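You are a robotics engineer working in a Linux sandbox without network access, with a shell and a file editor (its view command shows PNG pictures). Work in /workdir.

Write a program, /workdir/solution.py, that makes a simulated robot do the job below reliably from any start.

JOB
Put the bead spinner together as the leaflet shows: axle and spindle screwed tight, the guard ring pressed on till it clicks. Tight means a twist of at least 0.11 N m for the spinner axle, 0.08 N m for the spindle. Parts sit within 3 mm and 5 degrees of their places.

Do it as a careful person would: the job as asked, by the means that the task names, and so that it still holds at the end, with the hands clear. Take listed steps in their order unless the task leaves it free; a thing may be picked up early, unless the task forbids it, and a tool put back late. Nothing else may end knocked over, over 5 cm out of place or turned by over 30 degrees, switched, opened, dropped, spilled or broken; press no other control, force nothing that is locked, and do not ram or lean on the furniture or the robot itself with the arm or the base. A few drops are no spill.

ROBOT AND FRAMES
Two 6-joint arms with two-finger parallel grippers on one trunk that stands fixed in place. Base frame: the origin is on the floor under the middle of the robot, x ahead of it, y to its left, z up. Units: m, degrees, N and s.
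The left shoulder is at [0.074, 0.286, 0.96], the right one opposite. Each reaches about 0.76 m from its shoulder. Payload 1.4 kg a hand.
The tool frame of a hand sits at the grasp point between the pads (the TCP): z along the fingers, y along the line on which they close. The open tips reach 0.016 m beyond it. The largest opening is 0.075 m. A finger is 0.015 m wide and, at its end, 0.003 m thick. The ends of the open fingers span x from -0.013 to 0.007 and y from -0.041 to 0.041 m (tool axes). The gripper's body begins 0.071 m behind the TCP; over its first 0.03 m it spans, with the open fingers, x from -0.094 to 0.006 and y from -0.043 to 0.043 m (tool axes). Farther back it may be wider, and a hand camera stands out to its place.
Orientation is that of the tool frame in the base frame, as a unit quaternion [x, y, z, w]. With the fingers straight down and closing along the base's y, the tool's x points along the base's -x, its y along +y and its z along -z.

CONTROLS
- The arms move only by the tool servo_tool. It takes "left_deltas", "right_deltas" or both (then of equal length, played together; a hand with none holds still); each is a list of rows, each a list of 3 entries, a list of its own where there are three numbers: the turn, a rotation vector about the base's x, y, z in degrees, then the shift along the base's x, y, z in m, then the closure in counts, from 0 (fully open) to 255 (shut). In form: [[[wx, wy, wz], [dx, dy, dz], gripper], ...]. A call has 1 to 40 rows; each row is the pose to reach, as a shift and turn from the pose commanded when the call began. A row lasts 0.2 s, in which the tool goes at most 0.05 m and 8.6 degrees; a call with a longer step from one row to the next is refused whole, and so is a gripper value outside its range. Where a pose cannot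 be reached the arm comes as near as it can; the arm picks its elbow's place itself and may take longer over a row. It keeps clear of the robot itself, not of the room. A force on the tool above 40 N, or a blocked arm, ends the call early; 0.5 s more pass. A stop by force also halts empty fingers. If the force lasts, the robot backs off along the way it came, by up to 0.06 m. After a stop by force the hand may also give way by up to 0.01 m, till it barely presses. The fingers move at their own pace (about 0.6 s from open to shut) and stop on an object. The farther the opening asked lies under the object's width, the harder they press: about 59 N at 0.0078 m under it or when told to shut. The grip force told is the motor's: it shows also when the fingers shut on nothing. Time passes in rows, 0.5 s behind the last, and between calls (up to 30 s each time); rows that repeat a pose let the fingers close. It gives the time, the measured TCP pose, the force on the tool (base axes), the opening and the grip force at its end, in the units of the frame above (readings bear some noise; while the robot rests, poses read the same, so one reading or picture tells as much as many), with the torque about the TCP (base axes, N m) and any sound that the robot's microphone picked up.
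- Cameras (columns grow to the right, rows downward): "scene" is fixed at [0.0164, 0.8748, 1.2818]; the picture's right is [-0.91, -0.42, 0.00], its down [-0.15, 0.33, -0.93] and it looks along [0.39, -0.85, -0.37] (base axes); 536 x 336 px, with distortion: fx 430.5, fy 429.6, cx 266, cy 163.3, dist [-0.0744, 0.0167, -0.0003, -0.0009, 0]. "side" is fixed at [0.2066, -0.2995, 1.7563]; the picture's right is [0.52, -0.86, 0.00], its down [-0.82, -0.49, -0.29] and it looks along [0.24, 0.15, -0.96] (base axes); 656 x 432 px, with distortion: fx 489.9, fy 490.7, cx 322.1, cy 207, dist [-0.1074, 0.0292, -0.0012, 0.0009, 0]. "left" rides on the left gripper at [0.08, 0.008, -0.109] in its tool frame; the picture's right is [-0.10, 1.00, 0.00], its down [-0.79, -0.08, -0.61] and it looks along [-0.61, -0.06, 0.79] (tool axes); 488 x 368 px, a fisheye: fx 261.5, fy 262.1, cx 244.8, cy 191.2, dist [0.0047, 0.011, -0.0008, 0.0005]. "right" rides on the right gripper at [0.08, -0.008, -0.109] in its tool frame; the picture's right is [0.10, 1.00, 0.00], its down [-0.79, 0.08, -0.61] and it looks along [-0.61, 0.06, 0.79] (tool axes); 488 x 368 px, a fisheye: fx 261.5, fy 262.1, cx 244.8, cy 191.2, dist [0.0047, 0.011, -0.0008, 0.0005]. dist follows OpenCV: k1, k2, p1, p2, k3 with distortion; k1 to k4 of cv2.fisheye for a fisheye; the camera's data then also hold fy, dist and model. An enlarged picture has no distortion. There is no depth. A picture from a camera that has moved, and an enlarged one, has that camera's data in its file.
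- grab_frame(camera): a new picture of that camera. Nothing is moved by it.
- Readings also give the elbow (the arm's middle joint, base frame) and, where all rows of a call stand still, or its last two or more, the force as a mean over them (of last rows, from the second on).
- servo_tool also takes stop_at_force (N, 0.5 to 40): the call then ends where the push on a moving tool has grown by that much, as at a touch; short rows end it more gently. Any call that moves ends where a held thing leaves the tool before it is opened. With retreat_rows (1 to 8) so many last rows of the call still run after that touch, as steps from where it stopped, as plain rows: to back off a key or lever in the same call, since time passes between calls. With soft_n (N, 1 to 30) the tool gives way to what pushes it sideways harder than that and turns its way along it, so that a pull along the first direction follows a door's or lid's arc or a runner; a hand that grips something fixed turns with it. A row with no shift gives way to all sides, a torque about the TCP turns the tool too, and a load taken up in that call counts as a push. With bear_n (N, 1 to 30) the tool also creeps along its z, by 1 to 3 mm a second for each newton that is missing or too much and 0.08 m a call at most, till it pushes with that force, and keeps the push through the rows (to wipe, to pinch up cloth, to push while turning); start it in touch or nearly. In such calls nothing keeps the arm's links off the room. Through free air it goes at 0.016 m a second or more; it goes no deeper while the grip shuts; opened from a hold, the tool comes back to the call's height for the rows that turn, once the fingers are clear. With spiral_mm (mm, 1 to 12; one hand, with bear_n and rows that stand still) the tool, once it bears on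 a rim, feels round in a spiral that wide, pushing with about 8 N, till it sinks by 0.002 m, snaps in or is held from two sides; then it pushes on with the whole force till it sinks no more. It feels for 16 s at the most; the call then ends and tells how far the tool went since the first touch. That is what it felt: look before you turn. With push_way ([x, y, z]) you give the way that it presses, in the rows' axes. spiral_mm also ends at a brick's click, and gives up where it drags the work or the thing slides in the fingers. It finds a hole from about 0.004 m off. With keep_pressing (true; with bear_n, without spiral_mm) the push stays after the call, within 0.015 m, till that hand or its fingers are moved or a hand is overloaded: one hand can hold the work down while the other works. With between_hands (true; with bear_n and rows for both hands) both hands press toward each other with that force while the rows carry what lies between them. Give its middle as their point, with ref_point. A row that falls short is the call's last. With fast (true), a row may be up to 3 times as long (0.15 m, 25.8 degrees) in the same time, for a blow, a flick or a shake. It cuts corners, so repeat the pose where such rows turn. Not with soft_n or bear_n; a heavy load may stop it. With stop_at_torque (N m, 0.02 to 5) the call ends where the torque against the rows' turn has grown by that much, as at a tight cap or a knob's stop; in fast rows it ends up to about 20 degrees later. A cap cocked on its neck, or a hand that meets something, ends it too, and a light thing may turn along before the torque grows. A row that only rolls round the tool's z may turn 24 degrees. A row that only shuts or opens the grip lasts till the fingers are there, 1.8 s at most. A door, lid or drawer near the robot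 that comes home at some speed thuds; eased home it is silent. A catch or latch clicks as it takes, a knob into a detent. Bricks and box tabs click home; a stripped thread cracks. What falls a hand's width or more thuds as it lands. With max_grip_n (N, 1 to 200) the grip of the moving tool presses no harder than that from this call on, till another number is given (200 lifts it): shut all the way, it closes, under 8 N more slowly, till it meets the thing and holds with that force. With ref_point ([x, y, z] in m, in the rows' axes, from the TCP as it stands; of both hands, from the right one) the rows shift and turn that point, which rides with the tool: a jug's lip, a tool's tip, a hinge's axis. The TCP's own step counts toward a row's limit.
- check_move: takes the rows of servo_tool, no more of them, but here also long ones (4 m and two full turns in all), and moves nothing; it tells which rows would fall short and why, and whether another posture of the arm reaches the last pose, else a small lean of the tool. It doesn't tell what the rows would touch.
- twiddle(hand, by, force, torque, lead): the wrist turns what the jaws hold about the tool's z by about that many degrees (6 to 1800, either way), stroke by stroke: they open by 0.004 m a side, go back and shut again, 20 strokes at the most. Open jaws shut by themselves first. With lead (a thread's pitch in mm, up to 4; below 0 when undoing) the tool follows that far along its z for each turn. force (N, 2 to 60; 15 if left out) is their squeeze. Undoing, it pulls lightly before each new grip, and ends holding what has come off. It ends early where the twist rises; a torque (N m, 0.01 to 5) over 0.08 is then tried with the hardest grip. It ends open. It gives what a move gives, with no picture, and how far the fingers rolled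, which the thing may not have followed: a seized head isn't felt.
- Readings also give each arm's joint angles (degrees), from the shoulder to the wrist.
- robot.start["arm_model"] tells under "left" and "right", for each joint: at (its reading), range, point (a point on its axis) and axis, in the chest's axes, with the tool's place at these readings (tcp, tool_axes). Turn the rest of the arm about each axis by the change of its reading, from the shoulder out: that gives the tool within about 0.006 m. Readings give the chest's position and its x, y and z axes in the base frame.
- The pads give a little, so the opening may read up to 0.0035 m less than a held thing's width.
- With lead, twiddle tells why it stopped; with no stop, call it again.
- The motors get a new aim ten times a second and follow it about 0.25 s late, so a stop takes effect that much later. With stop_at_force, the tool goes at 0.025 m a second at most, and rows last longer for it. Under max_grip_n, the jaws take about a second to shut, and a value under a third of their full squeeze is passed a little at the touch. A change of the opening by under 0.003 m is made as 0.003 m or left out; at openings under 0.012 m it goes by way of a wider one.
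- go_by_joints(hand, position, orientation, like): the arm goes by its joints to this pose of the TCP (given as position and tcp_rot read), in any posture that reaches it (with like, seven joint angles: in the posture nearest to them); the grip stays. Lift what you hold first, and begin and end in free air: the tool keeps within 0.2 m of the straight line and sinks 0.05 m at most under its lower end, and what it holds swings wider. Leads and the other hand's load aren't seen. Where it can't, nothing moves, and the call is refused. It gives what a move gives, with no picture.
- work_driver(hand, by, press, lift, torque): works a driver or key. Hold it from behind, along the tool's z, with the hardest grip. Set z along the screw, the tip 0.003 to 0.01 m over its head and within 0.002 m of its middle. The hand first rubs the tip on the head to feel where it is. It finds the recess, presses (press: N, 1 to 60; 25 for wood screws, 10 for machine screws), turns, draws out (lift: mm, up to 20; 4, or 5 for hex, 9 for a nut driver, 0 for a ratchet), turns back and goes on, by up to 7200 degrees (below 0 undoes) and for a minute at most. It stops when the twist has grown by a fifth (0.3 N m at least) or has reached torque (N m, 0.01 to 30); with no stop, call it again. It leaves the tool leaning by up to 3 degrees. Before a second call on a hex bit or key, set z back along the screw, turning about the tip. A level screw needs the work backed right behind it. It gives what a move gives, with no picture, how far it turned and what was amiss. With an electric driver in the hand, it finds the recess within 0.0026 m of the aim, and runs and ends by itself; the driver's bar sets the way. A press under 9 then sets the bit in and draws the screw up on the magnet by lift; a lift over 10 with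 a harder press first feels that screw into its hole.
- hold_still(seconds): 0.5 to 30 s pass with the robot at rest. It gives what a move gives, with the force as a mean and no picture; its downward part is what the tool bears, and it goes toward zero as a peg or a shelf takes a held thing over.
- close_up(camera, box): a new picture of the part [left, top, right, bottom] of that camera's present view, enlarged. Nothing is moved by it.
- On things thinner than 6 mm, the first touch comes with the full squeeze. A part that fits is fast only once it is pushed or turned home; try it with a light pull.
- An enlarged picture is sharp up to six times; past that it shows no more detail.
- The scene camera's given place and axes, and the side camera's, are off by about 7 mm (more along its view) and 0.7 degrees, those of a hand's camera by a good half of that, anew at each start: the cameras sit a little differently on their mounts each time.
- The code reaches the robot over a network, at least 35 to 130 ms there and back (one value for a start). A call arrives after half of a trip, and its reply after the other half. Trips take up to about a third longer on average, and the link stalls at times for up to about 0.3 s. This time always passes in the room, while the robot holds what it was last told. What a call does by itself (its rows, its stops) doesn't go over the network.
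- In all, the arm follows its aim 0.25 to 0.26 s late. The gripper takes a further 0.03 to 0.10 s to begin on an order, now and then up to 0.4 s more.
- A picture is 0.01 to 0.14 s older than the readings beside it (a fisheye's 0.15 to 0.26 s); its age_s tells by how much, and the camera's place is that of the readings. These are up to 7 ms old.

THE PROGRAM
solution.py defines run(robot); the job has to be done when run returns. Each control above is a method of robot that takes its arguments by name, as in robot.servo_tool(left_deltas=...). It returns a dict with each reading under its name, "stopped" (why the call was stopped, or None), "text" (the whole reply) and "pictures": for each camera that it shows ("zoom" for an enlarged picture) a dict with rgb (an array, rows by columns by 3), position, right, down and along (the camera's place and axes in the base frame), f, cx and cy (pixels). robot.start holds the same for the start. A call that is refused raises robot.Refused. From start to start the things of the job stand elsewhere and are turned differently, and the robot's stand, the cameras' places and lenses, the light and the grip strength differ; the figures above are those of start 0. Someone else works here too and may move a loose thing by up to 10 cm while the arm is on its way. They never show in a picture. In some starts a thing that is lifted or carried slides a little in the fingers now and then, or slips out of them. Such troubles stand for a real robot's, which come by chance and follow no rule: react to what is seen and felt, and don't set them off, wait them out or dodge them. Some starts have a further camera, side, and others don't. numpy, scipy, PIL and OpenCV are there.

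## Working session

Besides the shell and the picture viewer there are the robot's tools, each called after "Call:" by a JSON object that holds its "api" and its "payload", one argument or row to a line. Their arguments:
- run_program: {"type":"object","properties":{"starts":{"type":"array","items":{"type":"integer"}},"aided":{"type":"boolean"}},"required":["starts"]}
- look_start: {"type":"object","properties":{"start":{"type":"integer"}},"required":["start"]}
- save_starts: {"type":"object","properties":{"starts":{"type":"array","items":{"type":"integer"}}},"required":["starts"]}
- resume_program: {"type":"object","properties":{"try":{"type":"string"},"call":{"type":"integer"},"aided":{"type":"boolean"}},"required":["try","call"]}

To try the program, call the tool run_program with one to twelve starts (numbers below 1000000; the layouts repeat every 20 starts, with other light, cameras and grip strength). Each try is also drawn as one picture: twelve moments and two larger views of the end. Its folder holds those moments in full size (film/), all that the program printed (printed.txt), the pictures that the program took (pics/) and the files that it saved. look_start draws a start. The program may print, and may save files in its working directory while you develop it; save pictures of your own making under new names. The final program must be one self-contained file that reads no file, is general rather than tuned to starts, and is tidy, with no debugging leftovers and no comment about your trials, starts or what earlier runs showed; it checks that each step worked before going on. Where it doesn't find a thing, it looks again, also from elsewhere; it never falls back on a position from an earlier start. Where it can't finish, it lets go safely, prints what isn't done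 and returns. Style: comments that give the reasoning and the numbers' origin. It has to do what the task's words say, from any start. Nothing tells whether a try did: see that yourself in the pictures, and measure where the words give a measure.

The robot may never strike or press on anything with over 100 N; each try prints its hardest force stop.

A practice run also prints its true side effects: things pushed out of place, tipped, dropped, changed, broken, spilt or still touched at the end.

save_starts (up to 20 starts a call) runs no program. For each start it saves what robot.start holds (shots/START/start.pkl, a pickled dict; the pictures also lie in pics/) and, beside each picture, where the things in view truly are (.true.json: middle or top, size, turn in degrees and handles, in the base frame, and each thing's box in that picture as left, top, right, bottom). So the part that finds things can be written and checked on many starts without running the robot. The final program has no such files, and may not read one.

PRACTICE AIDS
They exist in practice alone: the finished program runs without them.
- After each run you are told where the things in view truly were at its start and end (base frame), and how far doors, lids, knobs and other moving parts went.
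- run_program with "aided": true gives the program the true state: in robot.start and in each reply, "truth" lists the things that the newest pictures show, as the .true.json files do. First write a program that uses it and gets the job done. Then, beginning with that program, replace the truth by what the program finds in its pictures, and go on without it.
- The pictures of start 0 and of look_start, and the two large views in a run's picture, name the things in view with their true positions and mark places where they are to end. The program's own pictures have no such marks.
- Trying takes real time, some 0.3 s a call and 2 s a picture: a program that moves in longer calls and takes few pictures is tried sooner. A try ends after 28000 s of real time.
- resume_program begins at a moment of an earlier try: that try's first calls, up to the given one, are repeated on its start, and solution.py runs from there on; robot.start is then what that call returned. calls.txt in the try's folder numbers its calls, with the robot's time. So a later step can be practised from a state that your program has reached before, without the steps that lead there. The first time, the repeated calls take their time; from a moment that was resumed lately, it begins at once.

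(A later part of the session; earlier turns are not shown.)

```bash
cd /workdir && cat src/h_job.py
```

```text
# ---------------------------------------------------------------- the job

class Job(Bench):
    """The leaflet's steps. Each can be called again after a trouble, and goes on from where it is."""

    def __init__(self, robot):
        super().__init__(robot)
        self.robot = robot

    def locate(self, part):
        for _ in range(2):
            if self.place(part) is None:
                part.astray = True
                self.survey()
        if self.place(part) is None:
            raise Trouble(f"the {part.name} is not to be seen")
        if part.astray and not part.mounted:
            self.inspect(part)
        return self.place(part)

    def mount(self, part, mark, mouth, sink, heights, release, proud, turn=None):
        """Put a part in at a mouth so far above its seat, first by the sink and then in steps till it
        is at the height for its release; let go, and see that it rests so proud of the seat (all in mm)."""
        hand = self.holder(part)
        if not hand:
            self.locate(part)
            if part.mounted:
                return
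            hand = self.fetch(part)
        if turn is None:
            turn = self.best_turn(hand, all_round(pose(part.seat + max(release, 5) * MM * Z)),
                                  (mouth + heights[0] - release) * MM)
        depths = np.linspace(sink, mouth - release, int((mouth - release - sink) / 8 + 1.9))
        self.put_in(hand, turn, mark, part.seat + mouth * MM * Z, depths * MM, np.array(heights) * MM)
        self.leave(hand, part, part.opening, proud * MM)

    def leave(self, hand, part, opening, proud=0.0):
        """Let go of a part and check it. From higher up, a tall one's base is out of the picture."""
        first = 0.012 if part.base else part.standoff
        self.let_go(hand, opening, first)
        self.confirm(hand, part, proud)
        if first < part.standoff:
            hand.go(raised(hand.meant, part.standoff - first))

    def on_axle(self):
        """What stands on the foot's insert so far, as a mark to steer by."""
        members = [part for part in (self.axle, *self.stack) if part.mounted]
        return Stack([(part.shape, part.seat[2] - self.axle.seat[2]) for part in members]), pose(self.axle.seat)

    def run_down(self, part, height, degrees, squeeze, push):
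        """Turn a part down its thread stroke by stroke, holding it at this height (mm)."""
        grips = [grip((0, 0, height), lean, (0, 0, 9)) for lean in (10, 20, 30, 40, 50)]
        _, side, tool, stroke = self.space(part, push=push).longest_stroke(
            self.hands, self.place(part), grips, 0.028, 130)
        hand, place = self.approach(side, part, tool, 0.028)
        start = hand.meant
        for _ in range(int(np.ceil(degrees / stroke))):
            way = arc(start, place[:3, 3], -stroke)
            hand.queue_grip(0)
            hand.queue(way, -push * Z, PAD)
            hand.queue(way[-1:])
            hand.queue_grip(part.width + 0.012)
            hand.queue(arc(way[-1], place[:3, 3], stroke))
        hand.play(max_grip_n=squeeze)
        self.leave(hand, part, 0.028)

    def tighten(self, hand, part, centre, stroke, step, push, twist, extra, gives=lambda: False):
        """Turn in small steps till the wrist feels this twist, then some steps more. What the
        joints' friction adds to the reading is first found with open fingers."""
        start, opening = hand.meant, hand.opening
        for _ in range(int(600 / stroke)):
            hand.follow(arc(start, centre, -4))
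            idle, left = hand.twist(4), None
            hand.shut(60)
            if not hand.is_holding:
                raise Trouble(f"the fingers missed the {part.name}")
            for count in range(int((stroke - 4) / step)):
                hand.press(arc(hand.meant, centre, -step), push, PAD)
                if left is None and (hand.twist(1) - idle > twist - 0.03 and hand.twist(4) - idle > twist
                                     or count % 3 == 2 and gives()):
                    left = extra + 1
                left = left and left - 1
                if left == 0:
                    return
            hand.open(opening)
            hand.follow(arc(hand.meant, centre, wrap(bearing_of(start[:3, 1]) - bearing_of(hand.meant[:3, 1]))))
            hand.go(start)
        part.proud = 2 * MM
        raise Trouble(f"the {part.name} does not get tight")

    def stand_axle_up(self):
        """A lying axle can only be taken across, and level fingers bring the camera down to the
        table. So it is let go aslant in the needle's wide hole, where it rights itself on its collar."""
        axle = self.axle
        grips = [grip((0, 0, 34), lean, (0, 0, 12)) for lean in range(62, 95, 6)]
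        goals = [pose(NEEDLE_HOLE - 3 * MM * Z, rot(Z, heading) @ rot(Y, tilt))
                 for heading in range(0, 360, 15) for tilt in (5, 15, 25)]
        hand = self.holder(axle) or self.fetch(axle, grips, goals)
        self.put_in(hand, self.best_turn(hand, goals, 0.04), (FOOT, pose()), NEEDLE_HOLE, [3 * MM], [0.03, 0.01])
        self.let_go(hand, axle.opening, axle.standoff)
        axle.place = pose(carry(self.foot, AXLE_IN_HOLE))

    def screw_in_axle(self):
        axle = self.axle
        hand = self.holder(axle)
        if angle(hand.held[:3, 2], -Z) > 55 if hand else self.locate(axle)[2, 2] < 0.5:
            self.stand_axle_up()
        self.mount(axle, (FOOT, pose()), 8.5, 3.8, (30, 8), 4.7, 4.7)
        if axle.proud:
            # The thread is 4.1 turns long. A light grip slips on the shaft when the collar has landed.
            self.run_down(axle, 37, 1620, 18, 6)
        # The collar gives the leverage, and 11 N on it hold the foot on the table up to 0.3 N m.
        grips = [grip((lean / 15 - 5.5, 0, 12.5), lean, CORNER / MM) for lean in (10, 20, 30, 40)]
        _, side, tool, stroke = self.space(axle, push=11).longest_stroke(
            self.hands, raised(self.seat(axle), 5 * MM), grips, 0.045, 70)
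        hand, place = self.approach(side, axle, raised(tool, -5 * MM), 0.045)
        heading = self.foot[:3, 0]

        def foot_turns():
            self.calibration.foot_may_have_moved(1 * MM, 3)
            return self.sight(hand)[1] and angle(self.foot[:3, 0], heading) > 4

        self.tighten(hand, axle, place[:3, 3], stroke, 5, 11, 0.2, 1, foot_turns)
        self.calibration.foot_may_have_moved(2 * MM, 2)
        self.leave(hand, axle, 0.045)

    def slide_on(self, part):
        # It is let go a little above its seat, where the fingertips still clear the collar.
        mouth = (self.axle.seat[2] + AXLE.height - part.seat[2]) / MM
        self.mount(part, self.on_axle(), mouth, 5.5, (30, 8), 4, 0)

    def lay_spindle_ready(self):
        """Bowl and ring may leave no room to turn the spindle round, so that is done before."""
        self.locate(self.spindle)
        self.bowl.mounted = self.ring.mounted = True
        way = self.ways_to_fetch(self.spindle)
        self.bowl.mounted = self.ring.mounted = False
        if not way(self.spindle.place):
            self.lay_ready(self.spindle, way)

    def set_bowl(self):
        # The bowl hides the axle from close by. Its bore meets the upper bearing 30 mm above its seat.
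        self.mount(self.bowl, self.on_axle(), 33, 10, (62,), 0, 0)

    def press_ring_on(self):
        ring = self.ring
        self.mount(ring, (BOWL, pose(self.bowl.seat)), 6.6, 5.6, (45, 12), 1, 1)
        # The ends of both fingers press on the collar's rim, on the near side, where the arm is stiffer.
        end, opening = np.array([1, 0, 15.3]), 0.066
        grips = [grip((-21, 0, RING.height / MM + 6), lean, end) for lean in range(5, 35, 5)]
        space = self.space(ring, push=20)
        _, side, tool = cheapest([(cost, side, tool) for side in self.hands for held in grips for cost, tool
                                  in space.ways(side, all_round(self.place(ring)), held, opening, ring.standoff)],
                                 "no arm has room over the guard ring")
        hand, _ = self.approach(side, ring, tool, opening)
        touch = raised(hand.meant, -6 * MM)
        hand.lower(touch, 2, end * MM)
        # The bowl rocks toward the hand under it, so a push along the bowl's axis leans away.
        for force in range(4, 35, 2):
            free = self.attempt(hand.press, [touch], force, end * MM, 0.15)
            ring.fast = "snap" in hand.reply["text"]
            if ring.fast or not free:
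                break
        hand.queue([touch if free else hand.tool])
        hand.go(raised(touch, ring.standoff))
        if not ring.fast:
            raise Trouble("the guard ring did not click")
        self.confirm(hand, ring, 0.0)

    def screw_on_spindle(self):
        spindle, ring = self.spindle, self.ring
        self.mount(spindle, (RING, pose(ring.seat)), 11, 4.5, (40, 10), 6.5, 6)
        if spindle.proud:
            # The thread is 6 turns long. Pressed down, the bowl's bearings drag more than it does.
            self.run_down(spindle, 51, 2500, 40, 9)
        # To tighten it, one hand brakes the bowl with 9 N on the ring's flange while the other turns.
        # Both lean far back, since the fingers' roots are wide.
        brakes = [grip((-45, 0, 11.5 + 5), lean, CORNER / MM) for lean in (55, 65)]
        grips = [grip((0, 0, 52), lean, (0, 0, 8)) for lean in (62, 72, 82)]
        space, plans = self.space(ring, push=9), []
        for side, held in itertools.product(self.hands, brakes):
            for cost, tool in space.ways(side, all_round(self.place(ring)), held, 0.01, ring.standoff):
                if cost < 6 and 45 < ARM_SIGN[side] * bearing_of(tool[:3, 2]) < 110:
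                    # Either hand may be 0.01 m off before it has looked at its part.
                    beside = self.space(spindle, [carry(tool, gripper(0.01)) + 0.02 * way
                                                  for way in (X, -X, Y, -Y, Z, -Z)])
                    turn = beside.longest_stroke([OTHER[side]], self.place(spindle), grips, 0.034, 60,
                                                 spindle.standoff, apart_from=tool)
                    plans += [(cost + turn[0], side, tool, *turn[2:])] if turn else []
        _, side, brake, tool, stroke = cheapest(plans, "the hands have no room to tighten the spindle")
        holder, _ = self.approach(side, ring, brake, 0.01)
        holder.lower(raised(holder.meant, -7 * MM), 9, CORNER, 0.3)
        hand, place = self.approach(OTHER[side], spindle, tool, 0.034, alone=False)
        # Past 0.16 N m the bowl slips in the ring, so some steps more do the thread no harm.
        self.tighten(hand, spindle, place[:3, 3], stroke, 4, 2, 0.11, 3)
        self.let_go(hand, 0.034, spindle.standoff)
        self.park(hand)
        holder.queue([holder.tool])
        holder.go(raised(holder.tool, ring.standoff))
        self.confirm(holder, spindle, 0.0)

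    def see_hook(self):
        """How far the needle's hook is turned from the x axis of its place. The stem may hide it, and
        a printed line behind it may pass for wire, but neither happens from two sides at once."""
        needle, scores, tools = self.needle, 0, []
        while len(tools) < 3:
            hand = self.hand_over(carry(self.place(needle), STEM[-1]), tools)
            tools.append(hand.meant)
            if needle.mounted:
                self.sight(hand)
            place = self.place(needle)
            doubt = rest_spread(NEEDLE, place, 6 * MM, 2 * MM) + spread(0, [1.5, 1.5, 0])
            fit = self.look(hand, NEEDLE, place, doubt, needle, carry(place, STEM[15]))
            if fit.support < 0.35:
                self.lose(needle)
            if not needle.mounted and place[2, 2] > 0.9:
                needle.place = shifted(place, (fit.pose - place)[:3, 3] * [1, 1, 0])
            scores = scores + hook_scores(fit.view, fit.pose)
            best = HOOK_TURNS[scores.argmax()]
            off = wrap(HOOK_TURNS - best)
            if len(tools) > 1 and scores.max() > max(2, scores[abs(off) > 25].max() + 4):
                return best + np.average(off, weights=np.exp((scores - scores.max()) / 0.4) * (abs(off) < 12))
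        raise Trouble("the needle's hook is not to be seen")

    def next_needle_move(self, hook):
        """The first of the moves that end with the needle in the foot and its hook along the foot's y.

        The hook must stay between the fingers or ahead of them, so one grip can't always turn it
        far enough. Gives side, grip, the grip's turn about the needle, whether it goes to the foot,
        and the turn at which it ends. Turns are counted in tens of degrees."""
        needle, space = self.needle, self.space(self.needle)
        places = {True: self.seat(needle)} | ({} if needle.mounted else {False: needle.place})
        moves = []
        for side, held in itertools.product(self.hands, needle.grips):
            risks = [hook_risk(held, hook + 10 * k, needle.width) for k in range(36)]
            poses = [(cost, in_foot, k) for in_foot, place in places.items() for k, (cost, _) in enumerate(
                space.ways(side, all_round(place, range(0, 360, 10)), held, needle.opening, needle.standoff))
                if cost < 3]
            moves += [(a[0] + b[0] + 1, risks, *a[1:], side, held, *b[1:]) for a in poses for b in poses
                      if b[1] > a[1] or b[1] == a[1] and places[a[1]][2, 2] > 0.9]

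        @functools.cache
        def best(in_foot, turned_by, most):
            options = []
            for cost, risks, here, first, side, held, there, last in moves:
                cost += risks[(turned_by - first) % 36]
                if here == in_foot and np.isfinite(cost):
                    after = (turned_by + last - first) % 36
                    wanting = wrap(90 - hook - 10 * after)
                    if there and abs(wanting) <= 5:
                        options.append((cost, side, held, first, there, last + wanting / 10))
                    elif most > 1 and (rest := best(there, after, most - 1)):
                        options.append((cost + rest[0], side, held, first, there, last))
            return cheapest(options)

        move = best(needle.mounted, 0, 3)
        if not move:
            raise Trouble("no arm can turn the needle as it has to stand")
        return move[1:]

    def stand_needle(self):
        needle, turn = self.needle, None
        for _ in range(8):
            if self.holder(needle):
                self.mount(needle, (FOOT, pose()), 15.5, 7, (30, 8), 0, 0, turn)
            if self.locate(needle)[2, 2] < 0.9:
                self.lay_ready(needle, self.ways_to_fetch(needle, needle.grips[-2:]))
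            hook = self.see_hook()
            if needle.mounted and abs(wrap(hook - 90)) < 2.5:
                needle.fast = True
                return
            side, held, first, to_foot, last = self.next_needle_move(hook)
            tool = self.place(needle) @ pose(r=rot(Z, 10 * first)) @ inv(held)
            if to_foot and not needle.mounted:
                self.take(needle, side, tool, held, needle.width, needle.opening)
                turn = self.foot[:3, :3] @ rot(Z, 10 * last)
            else:
                hand, place = self.approach(side, needle, tool, needle.opening)
                self.shut_on(hand, needle, needle.width, 20)
                hand.follow(arc(hand.meant, place[:3, 3], wrap(10 * (last - first))))
                self.let_go(hand, needle.opening, needle.standoff)
        raise Trouble("the needle's hook does not stay as the leaflet shows it")

    def recover(self, keep):
        """Get the hands out into free air. A part that is still held is kept, or laid on the table."""
        self.calibration.foot_may_have_moved(4 * MM, 3)
        for hand in self.hands.values():
            hand.rows = []
            if hand.part and not hand.is_holding or not hand.part and hand.closure == 255:
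                hand.open(min(hand.opening + 0.015, WIDEST))
                hand.part = None
            if hand.tool[2, 3] < 0.93:
                self.shunned.append((hand.side, hand.tool))
                hand.queue([hand.tool])
                hand.follow(sweep(hand.side, [hand.joints, overhead(hand.side, hand.tool, hand.tool[2, 3] + 0.05)]))
            if hand.part and not keep:
                self.put_aside(hand)

    def steps(self):
        first, sleeve, second = self.stack
        return [("find the parts", self.survey), ("screw the axle in", self.screw_in_axle),
                ("slide the first bearing on", lambda: self.slide_on(first)),
                ("slide the sleeve on", lambda: self.slide_on(sleeve)),
                ("slide the second bearing on", lambda: self.slide_on(second)),
                ("lay the spindle ready", self.lay_spindle_ready),
                ("set the bowl on", self.set_bowl), ("press the guard ring on", self.press_ring_on),
                ("screw the spindle on", self.screw_on_spindle), ("stand the needle in the foot", self.stand_needle)]

    def attempt(self, action, *arguments):
        """Whether an action ran without trouble."""
        try:
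            action(*arguments)
            return True
        except (Trouble, self.robot.Refused) as trouble:
            print("Trouble:", trouble)
            return False

    def do(self, step):
        self.shunned = []
        for count in range(8):
            if self.attempt(step):
                return True
            self.attempt(self.recover, count % 2 == 0)
            if count % 4 == 3:
                self.attempt(self.survey)
        return False


def run(robot):
    job = Job(robot)
    left = job.steps()
    while left and job.do(left[0][1]):
        left.pop(0)
    for hand in job.hands.values():
        job.attempt(job.park, hand)
    print("Not done: " + "; ".join(name for name, _ in left) if left else "The bead spinner is put together.")
```

```bash
cd /workdir && cat src/d_hands.py && cat src/c_parts.py
```

```text
# ---------------------------------------------------------------- knowing where the hands are

class Calibration:
    """A Kalman filter for what the joint readings lack, with the foot as its landmark.

    Each arm has six lasting joint offsets and six that come from play and change as the joint
    moves. The last three entries are the foot's x, y and yaw."""

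    # Spreads in degrees. The tool is read much better in place than in direction, so the offsets
    # that tip it come with others that keep it where it is.
    LASTING = np.array([0.6, 0.5, 0.5, 0.9, 1.4, 2.5])
    TIPPING = np.array([-0.4, 1.25, -1.05, 1.45, 0, 0])
    PLAY = np.array([0.25, 0.2, 0.2, 0.3, 0.5, 0.8])
    FIRST = {"left": 0, "right": 12}

    def __init__(self):
        self.state = np.zeros(27)
        self.cov = np.diag(np.r_[self.LASTING, self.PLAY, self.LASTING, self.PLAY, 1, 1, 90] ** 2)
        for i in self.FIRST.values():
            self.cov[i:i + 6, i:i + 6] += np.outer(self.TIPPING, self.TIPPING)

    @property
    def foot(self):
        return pose([*self.state[24:26], TABLE], rot(Z, self.state[26]))

    def error(self, side, play=1):
        i = self.FIRST[side]
        return self.state[i:i + 6] + play * self.state[i + 6:i + 12]

    def joints_moved(self, side, travel):
        i = np.arange(6) + self.FIRST[side] + 6
        keep = np.ones(27)
        keep[i] = np.exp(-travel / 3)
        self.state *= keep
        self.cov *= np.outer(keep, keep)
        self.cov[i, i] += self.PLAY ** 2 * (1 - keep[i] ** 2)

    def foot_may_have_moved(self, shift, turn):
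        self.cov[24:, 24:] += np.diag([shift, shift, turn]) ** 2

    def foot_is_near(self, place):
        self.state[24:] = *place[:2, 3], bearing_of(place[:3, 0])
        self.cov[24:], self.cov[:, 24:] = 0, 0
        self.foot_may_have_moved(0.01, 4)

    def slopes(self, hand, place):
        """How a thing's place, as this hand sees it, hangs on the hand's joint errors."""
        slope, back = np.zeros((6, 27)), inv(hand.tool) @ place
        for j, i in enumerate(self.FIRST[hand.side] + np.arange(6)):
            nudged = chain(hand.side, hand.joints + 0.01 * np.eye(6)[j])[0]
            slope[:, i] = slope[:, i + 6] = -100 * difference(place, nudged @ back)
        return slope

    def foot_slopes(self, hand):
        slope = self.slopes(hand, self.foot)
        slope[[0, 1, 5], [24, 25, 26]] = 1
        return slope

    def foot_spread(self, hand):
        """How far from its expected pose this hand may find the foot, generously."""
        slope = self.foot_slopes(hand)
        return 2 * slope @ self.cov @ slope.T + spread(1 * MM, 0.4)

    def observe(self, hand, fit):
        """Take in a fit of the foot, and move the fit along with the hand's new estimate."""
        before, slope = hand.tool, self.foot_slopes(hand)
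        noise = np.linalg.inv(fit.information + fit.prior) + spread(0.2 * MM, 0.2)
        gap = difference(self.foot, fit.pose)
        if gap @ np.linalg.solve(slope @ self.cov @ slope.T + noise, gap) > 40:
            self.foot_may_have_moved(np.linalg.norm(gap[:2]), abs(gap[5]))
        gain = self.cov @ slope.T @ np.linalg.inv(slope @ self.cov @ slope.T + noise)
        self.state += gain @ gap
        self.cov -= gain @ slope @ self.cov
        fit.view.tool = hand.tool
        fit.pose = hand.tool @ inv(before) @ fit.pose


def eased(steps):
    """Shares of a way, one a row, that begin and end slowly with at most 1 / steps in a row."""
    n = max(1, int(np.ceil(1.3 * steps)))
    s = np.arange(1, n + 1) / n
    return s - 0.3 * np.sin(2 * np.pi * s) / (2 * np.pi)


def straight(start, end, step=0.02, turn_step=5.0):
    d = difference(start, end)
    steps = max(np.linalg.norm(d[:3]) / step, np.linalg.norm(d[3:]) / turn_step)
    return [moved(start, s * d) for s in eased(steps)]


def arc(start, centre, degrees):
    """Poses of a turn about the upright through a point."""
    return [turned(start, rot(Z, s * degrees), centre) for s in eased(abs(degrees) / 8)]


def sweep(side, corners):
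    """Poses on a way through these joint angles. Joints that turn evenly stay in their ranges."""
    way = [corners[0]] * 2
    for a, b in zip(corners, corners[1:]):
        probe = [chain(side, q)[0] for q in np.linspace(a, b, 7)]
        d = 6 * np.array([difference(*pair) for pair in zip(probe, probe[1:])]).reshape(-1, 2, 3)
        rows = (np.linalg.norm(d, axis=2).max(0) / [0.04, 7.5]).max()
        way += list(np.linspace(a, b, int(np.ceil(rows)) + 1)[1:])
    way += [corners[-1]] * 2
    return [chain(side, np.mean(way[i:i + 3], axis=0))[0] for i in range(len(way) - 2)]


def overhead(side, t, level):
    """Joint angles over a pose at this height, drawn back and tipped as far as the arm needs."""
    up, back = raised(t, max(0.0, level - t[2, 3])), unit((ARM_BASE[side] - t[:3, 3]) * [1, 1, 0])
    for pull in np.arange(0, 0.3, 0.005):
        q = joints_for(side, shifted(up, pull * back))
        if q is not None and q[2] > JOINT_RANGE[2, 0]:
            return np.clip(q, *JOINT_RANGE.T)
    return joints_for(side, t)


# N m for a radian between a joint and its aim, measured by pressing on the table.
STIFFNESS = np.array([70, 70, 65, 9, 5.5, 4.5])


def lead(side, q, force, at):
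    """How far the joints' aims must be ahead for a point of the tool to push with this force."""
    if np.linalg.norm(force) < 1e-6:
        return 0.0
    point = [carry(chain(side, q + d)[0], at) for d in np.r_[np.zeros((1, 6)), 0.01 * np.eye(6)]]
    return np.degrees((point[1:] - point[0]) @ force / np.radians(0.01) / STIFFNESS)


class Hand:
    """One arm with its gripper and camera. All poses are true ones, as far as they are known."""

    # A moving joint trails its aim by so many degrees.
    FRICTION = np.array([0.1, 0.38, 0.08, 0.18, 0.2, 0.15])

    def __init__(self, robot, side, calibration):
        self.robot, self.side, self.calibration = robot, side, calibration
        self.read, self.reply = None, robot.start
        self.take(robot.start)
        picture = robot.start["pictures"][side]
        self.given_mount = self.mount = inv(chain(side, self.read)[0]) @ camera_pose(picture)
        self.tint = table_tint(picture["rgb"])
        self.mount_support = 0.0
        self.part, self.held = None, np.eye(4)         # what it carries, and its pose in the tool frame
        self.held_support = None                       # how well that pose was last seen
        self.closure = round(255 * max(0.0, 1 - self.opening / WIDEST))
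        # A joint's aim is the angle wanted, plus its sag, its friction and the load it is to bear.
        self.aim, self.wanted, self.rows = self.read, self.read, []
        self.sag, self.slack, self.push = np.zeros(6), np.zeros(6), np.zeros(3)
        self.find_mount(picture)

    # -- readings

    def take(self, reply):
        self.reply, self.opening = reply, reply[self.side + "_gripper_width"]
        self.note(pose(reply[self.side + "_position"],
                       Rotation.from_quat(reply[self.side + "_tcp_rot"]).as_matrix()))

    def note(self, read_pose):
        read = joints_for(self.side, read_pose)
        if self.read is not None:
            self.calibration.joints_moved(self.side, np.maximum(abs(read - self.read) - 0.1, 0))
        self.read = read

    @property
    def joints(self):
        return self.read + self.calibration.error(self.side)

    @property
    def tool(self):
        return chain(self.side, self.joints)[0]

    # -- the camera

    def find_mount(self, picture):
        """The fingers are in every picture; where they show tells how the camera really sits."""
        view = View(picture, self.tint, np.eye(4), self.given_mount, None)
        for depth in (0, -5 * MM, 5 * MM):
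            fit = Fit(view, Fingers(self.opening), pose(depth * unit(-view.mount[:3, 3])),
                      spread(4 * MM, 0.3))
            if fit.support > self.mount_support:
                self.mount, self.mount_support = inv(fit.pose) @ self.given_mount, fit.support

    def picture(self, at=None, radius=0.0):
        """The whole view, or an enlarged one of what lies within the radius of a point."""
        if at is None:
            picture = self.robot.grab_frame(camera=self.side)["pictures"][self.side]
        else:
            lens = self.robot.start["pictures"][self.side]
            size = np.array(lens["rgb"].shape[1::-1])
            p = carry(inv(self.tool @ self.mount), at)
            half = np.clip(lens["f"] * radius / np.linalg.norm(p), 40, 150)
            middle = np.clip(to_pixels(lens, p), half, size - half)
            corners = [int(v) for v in (*(middle - half), *(middle + half))]
            picture = self.robot.close_up(camera=self.side, box=corners)["pictures"]["zoom"]
        self.note(camera_pose(picture) @ inv(self.given_mount))
        return View(picture, self.tint, self.tool, self.mount, self.opening)

    # -- moving

    def queue(self, path, push=np.zeros(3), at=np.zeros(3)):
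        """Add a row for each pose, in which that point of the tool pushes with that force."""
        change = push - self.push
        rising = int(np.ceil(np.linalg.norm(change) / 3))            # 3 N in a row
        error = self.calibration.error(self.side)
        way = [joints_for(self.side, t) for t in path + path[-1:] * (rising - len(path))]
        if any(q is None for q in way):
            raise Trouble(f"the {self.side} arm cannot reach there")
        for i, q in enumerate(way):
            travel, self.wanted = q - error - self.wanted, q - error
            trail = np.sign(travel) * self.FRICTION
            self.slack = trail + (self.slack - trail) * np.exp(-abs(travel) / 0.15)
            if i < rising:
                self.push = self.push + change / rising
            self.rows.append((self.wanted + self.sag + self.slack + lead(self.side, q, self.push, at),
                              self.closure))

    def queue_grip(self, width):
        """Add a row that only opens or shuts; it lasts till the fingers are there. The gripper's
        motor shakes the joints free, so their aims must first lose the share for friction."""
        aim, self.slack = (self.rows[-1][0] if self.rows else self.aim) - self.slack, np.zeros(6)
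        self.rows.append((aim, self.closure))
        self.closure = round(255 * (1 - width / WIDEST))
        self.rows.append((aim, self.closure))

    def play(self, **options):
        """Send the rows, within the limits of a row and of a call, and a last one to come to rest."""
        rows, self.rows = self.rows + self.rows[-1:], []
        poses, closures = [chain(self.side, self.aim)[0]], [None]
        for aim, closure in rows:
            last = poses[-1]
            d = difference(last, chain(self.side, aim)[0])
            n = int(max(np.linalg.norm(d[:3]) / 0.048, np.linalg.norm(d[3:]) / 8.4)) + 1
            poses += [moved(last, d * (i + 1) / n) for i in range(n)]
            closures += [closure] * n
        for first in range(0, len(poses) - 1, 40):
            deltas = [self.row(poses[first], poses[i], closures[i])
                      for i in range(first + 1, min(first + 41, len(poses)))]
            self.take(self.robot.servo_tool(**{self.side + "_deltas": deltas}, **options))
            if self.reply["stopped"] or "out of reach" in self.reply["text"]:
                self.wanted, self.aim, self.sag, self.push = self.read, self.read, np.zeros(6), np.zeros(3)
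                self.closure = deltas[0][2]
                raise Trouble(self.reply["stopped"] or f"the {self.side} arm fell short")
        self.aim = rows[-1][0]
        if "leant on" in self.reply["text"]:
            raise Trouble(f"the {self.side} arm touches something")

    @staticmethod
    def row(start, end, closure):
        d = difference(start, end)
        return [d[3:].tolist(), d[:3].tolist(), closure]

    @property
    def meant(self):
        """The pose that the tool was last sent to."""
        return chain(self.side, self.wanted + self.calibration.error(self.side))[0]

    def follow(self, path):
        """Go through poses in free air; what the tool then misses its pose by is put down to sag.
        Part of a small miss is chance, and is not worth correcting."""
        self.queue(path)
        self.play()
        miss = self.wanted - self.read
        sag = self.sag + miss - 0.4 * np.clip(miss, -0.4, 0.4)
        # More than 2 degrees is no sag: after a stop, the robot's aim is not quite known.
        self.sag = np.clip(sag, -2, 2)
        self.aim = self.aim - (sag - self.sag)

    def press(self, path, force, at, slant=0.0):
        """Go through poses while a point of the tool pushes down so hard, and by a share of that ahead."""
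        self.queue(path, force * (slant * np.cross(path[-1][:3, 1], Z) - Z), at)
        self.play()

    def lower(self, target, force, at, slant=0.0):
        """Go down to a pose, and only there begin to push: in free air, a push moves the tool aside."""
        self.queue(straight(self.meant, target, 3 * MM))
        self.press([target], force, at, slant)

    def go(self, target, step=0.02):
        self.follow(straight(self.meant, target, step))

    def settle(self, target, within=1.0 * MM, step=0.02):
        """Go to a pose and correct what the readings show to be left."""
        for _ in range(4):
            sag = self.sag
            self.go(target, step)
            miss = difference(self.tool, target)[:3]
            if np.linalg.norm(miss) > 12 * MM:
                self.sag = sag
                raise Trouble(f"the {self.side} hand has met something")
            if np.linalg.norm(miss * [1, 1, 0.5]) < within:
                break

    def open(self, width):
        """Take the load off where the tool has got to, and open."""
        self.queue([self.tool if self.push.any() else self.meant])
        self.queue_grip(width)
        self.play()

    def shut(self, squeeze):
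        self.queue_grip(0)
        self.play(max_grip_n=squeeze)

    @property
    def is_holding(self):
        return self.closure == 255 and self.opening > 1.8 * MM       # shut on nothing, it reads 1 mm

    def holds(self, width):
        """Whether something this wide is gripped. The pads give, so the opening reads less."""
        return self.is_holding and width - 4 * MM < self.opening < width + 1 * MM

    def twist(self, readings):
        """The torque against a clockwise turn, friction included, as a mean of several readings."""
        replies = [self.reply] + [self.robot.hold_still(seconds=0.5) for _ in range(readings - 1)]
        return np.mean([reply[self.side + "_wrist_torque"][2] for reply in replies])


# ---------------------------------------------------------------- the parts

# Sizes in mm, as measured in enlarged pictures of the parts.
GREY, BRASS, DARK, PALE = "grey", "brass", "dark wood", "pale wood"
FOOT = Block((162, 116, 20.5), DARK, [(-23, 7.25, BRASS), (63, 6.5, None)])
NEEDLE_HOLE = np.array([63, 0, 20.5]) * MM
AXLE_IN_HOLE = NEEDLE_HOLE - 8.5 * MM * Z          # it then stands on its collar
RACK = Block((216, 44, 15), PALE)
PEG = Lathe([(0, 0, GREY), (4, 0, GREY), (4, 30, GREY), (0, 30, GREY)])
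PEGS = np.array([-90, -48, -6]) * MM
AXLE = Lathe([(0, 0, GREY), (2.5, 0, GREY), (3, 0.6, GREY), (3, 8.5, BRASS), (11.5, 8.5, BRASS),
              (13, 9.4, BRASS), (13, 17.6, BRASS), (12, 19.8, BRASS), (6, 19.8, BRASS),
              (6, 22, BRASS), (3.85, 22, GREY), (3.85, 51.8, GREY), (2.3, 54.2, GREY), (0, 54.2, GREY)])
SPINDLE = Lathe([(0, 0, DARK), (11.4, 0, DARK), (12, 0.6, DARK), (12, 19.8, DARK), (7, 30.2, DARK),
                 (5.9, 67.8, DARK), (3.9, 72, DARK), (0, 72, DARK)])
BEARING = Lathe([(4.2, 0, GREY), (10.4, 0, GREY), (11, 0.6, GREY), (11, 6.4, GREY), (10.4, 7, GREY),
                 (9.36, 7, "red"), (5.93, 7, GREY), (4.2, 7, GREY)])
SLEEVE = Lathe([(4.2, 0, GREY), (7, 0, GREY), (7, 16, GREY), (4.7, 16, GREY), (4.2, 15.5, GREY)])
BOWL = Lathe([(r, z, PALE) for r, z in ((0, 0), (34, 0), (44.8, 5.3), (48.7, 13.3), (50, 17), (50, 33.8),
                                        (49.2, 34.6), (46.6, 34.6), (45.8, 33.8), (45.8, 20), (30, 8),
                                        (17, 8), (17, 46.8), (15.3, 48.5))]
             + [(2.9, 48.5, GREY), (2.9, 58.4, GREY), (2.3, 59, GREY), (0, 59, GREY)])
RING = Lathe([(r, z, "teal") for r, z in ((50.5, 0), (53.5, 0), (53.5, 8.9), (52.2, 10.4), (39.5, 12),
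                                          (39.5, 23.9), (35.9, 23.9), (35.9, 6.2), (50.5, 6.6))])
NEEDLE = Lathe([(r, z, "purple") for r, z in ((0, 0), (5, 0), (6, 1.6), (6, 44.4), (3.1, 50.5), (0, 50.5))])
# The needle's wire rises from the handle and bends toward +x through three eighths of a circle.
STEM = np.arange(51, 91.5)[:, None] * Z * MM
HOOK = np.array([(11.2, 0, 91.4) - 11.2 * rot(Y, a) @ X for a in range(5, 136, 5)]) * MM


class Fingers:
    """The outline of both fingertips as their own camera sees it, in the tool frame."""

    # From the back of one finger over its end to the swept edge of its pad; y from the pad.
    CORNERS = np.array([(7, 13.05, -30), (7, 6.44, -14), (7, 3.99, 0), (7, 2.38, 9), (7, 1.16, 15.3),
                        (7, 0, 15.3), (-5.3, 0, 15.3), (-12.76, 0, 8), (-22.63, 0, -5),
                        (-30.63, 0, -18)]) * MM
    middle, size = np.zeros(3), 0.09

    def __init__(self, opening):
        self.opening = opening

    def outline(self, eye, step):
        pieces = []
        for side in (1, -1):
            corners = (self.CORNERS + self.opening / 2 * Y) * [1, side, 1]
            for a, b in zip(corners, corners[1:]):
                pieces.append((*line(a, b, side * unit(np.cross(b - a, eye - a)), step), GREY))
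        return joined(pieces)
```

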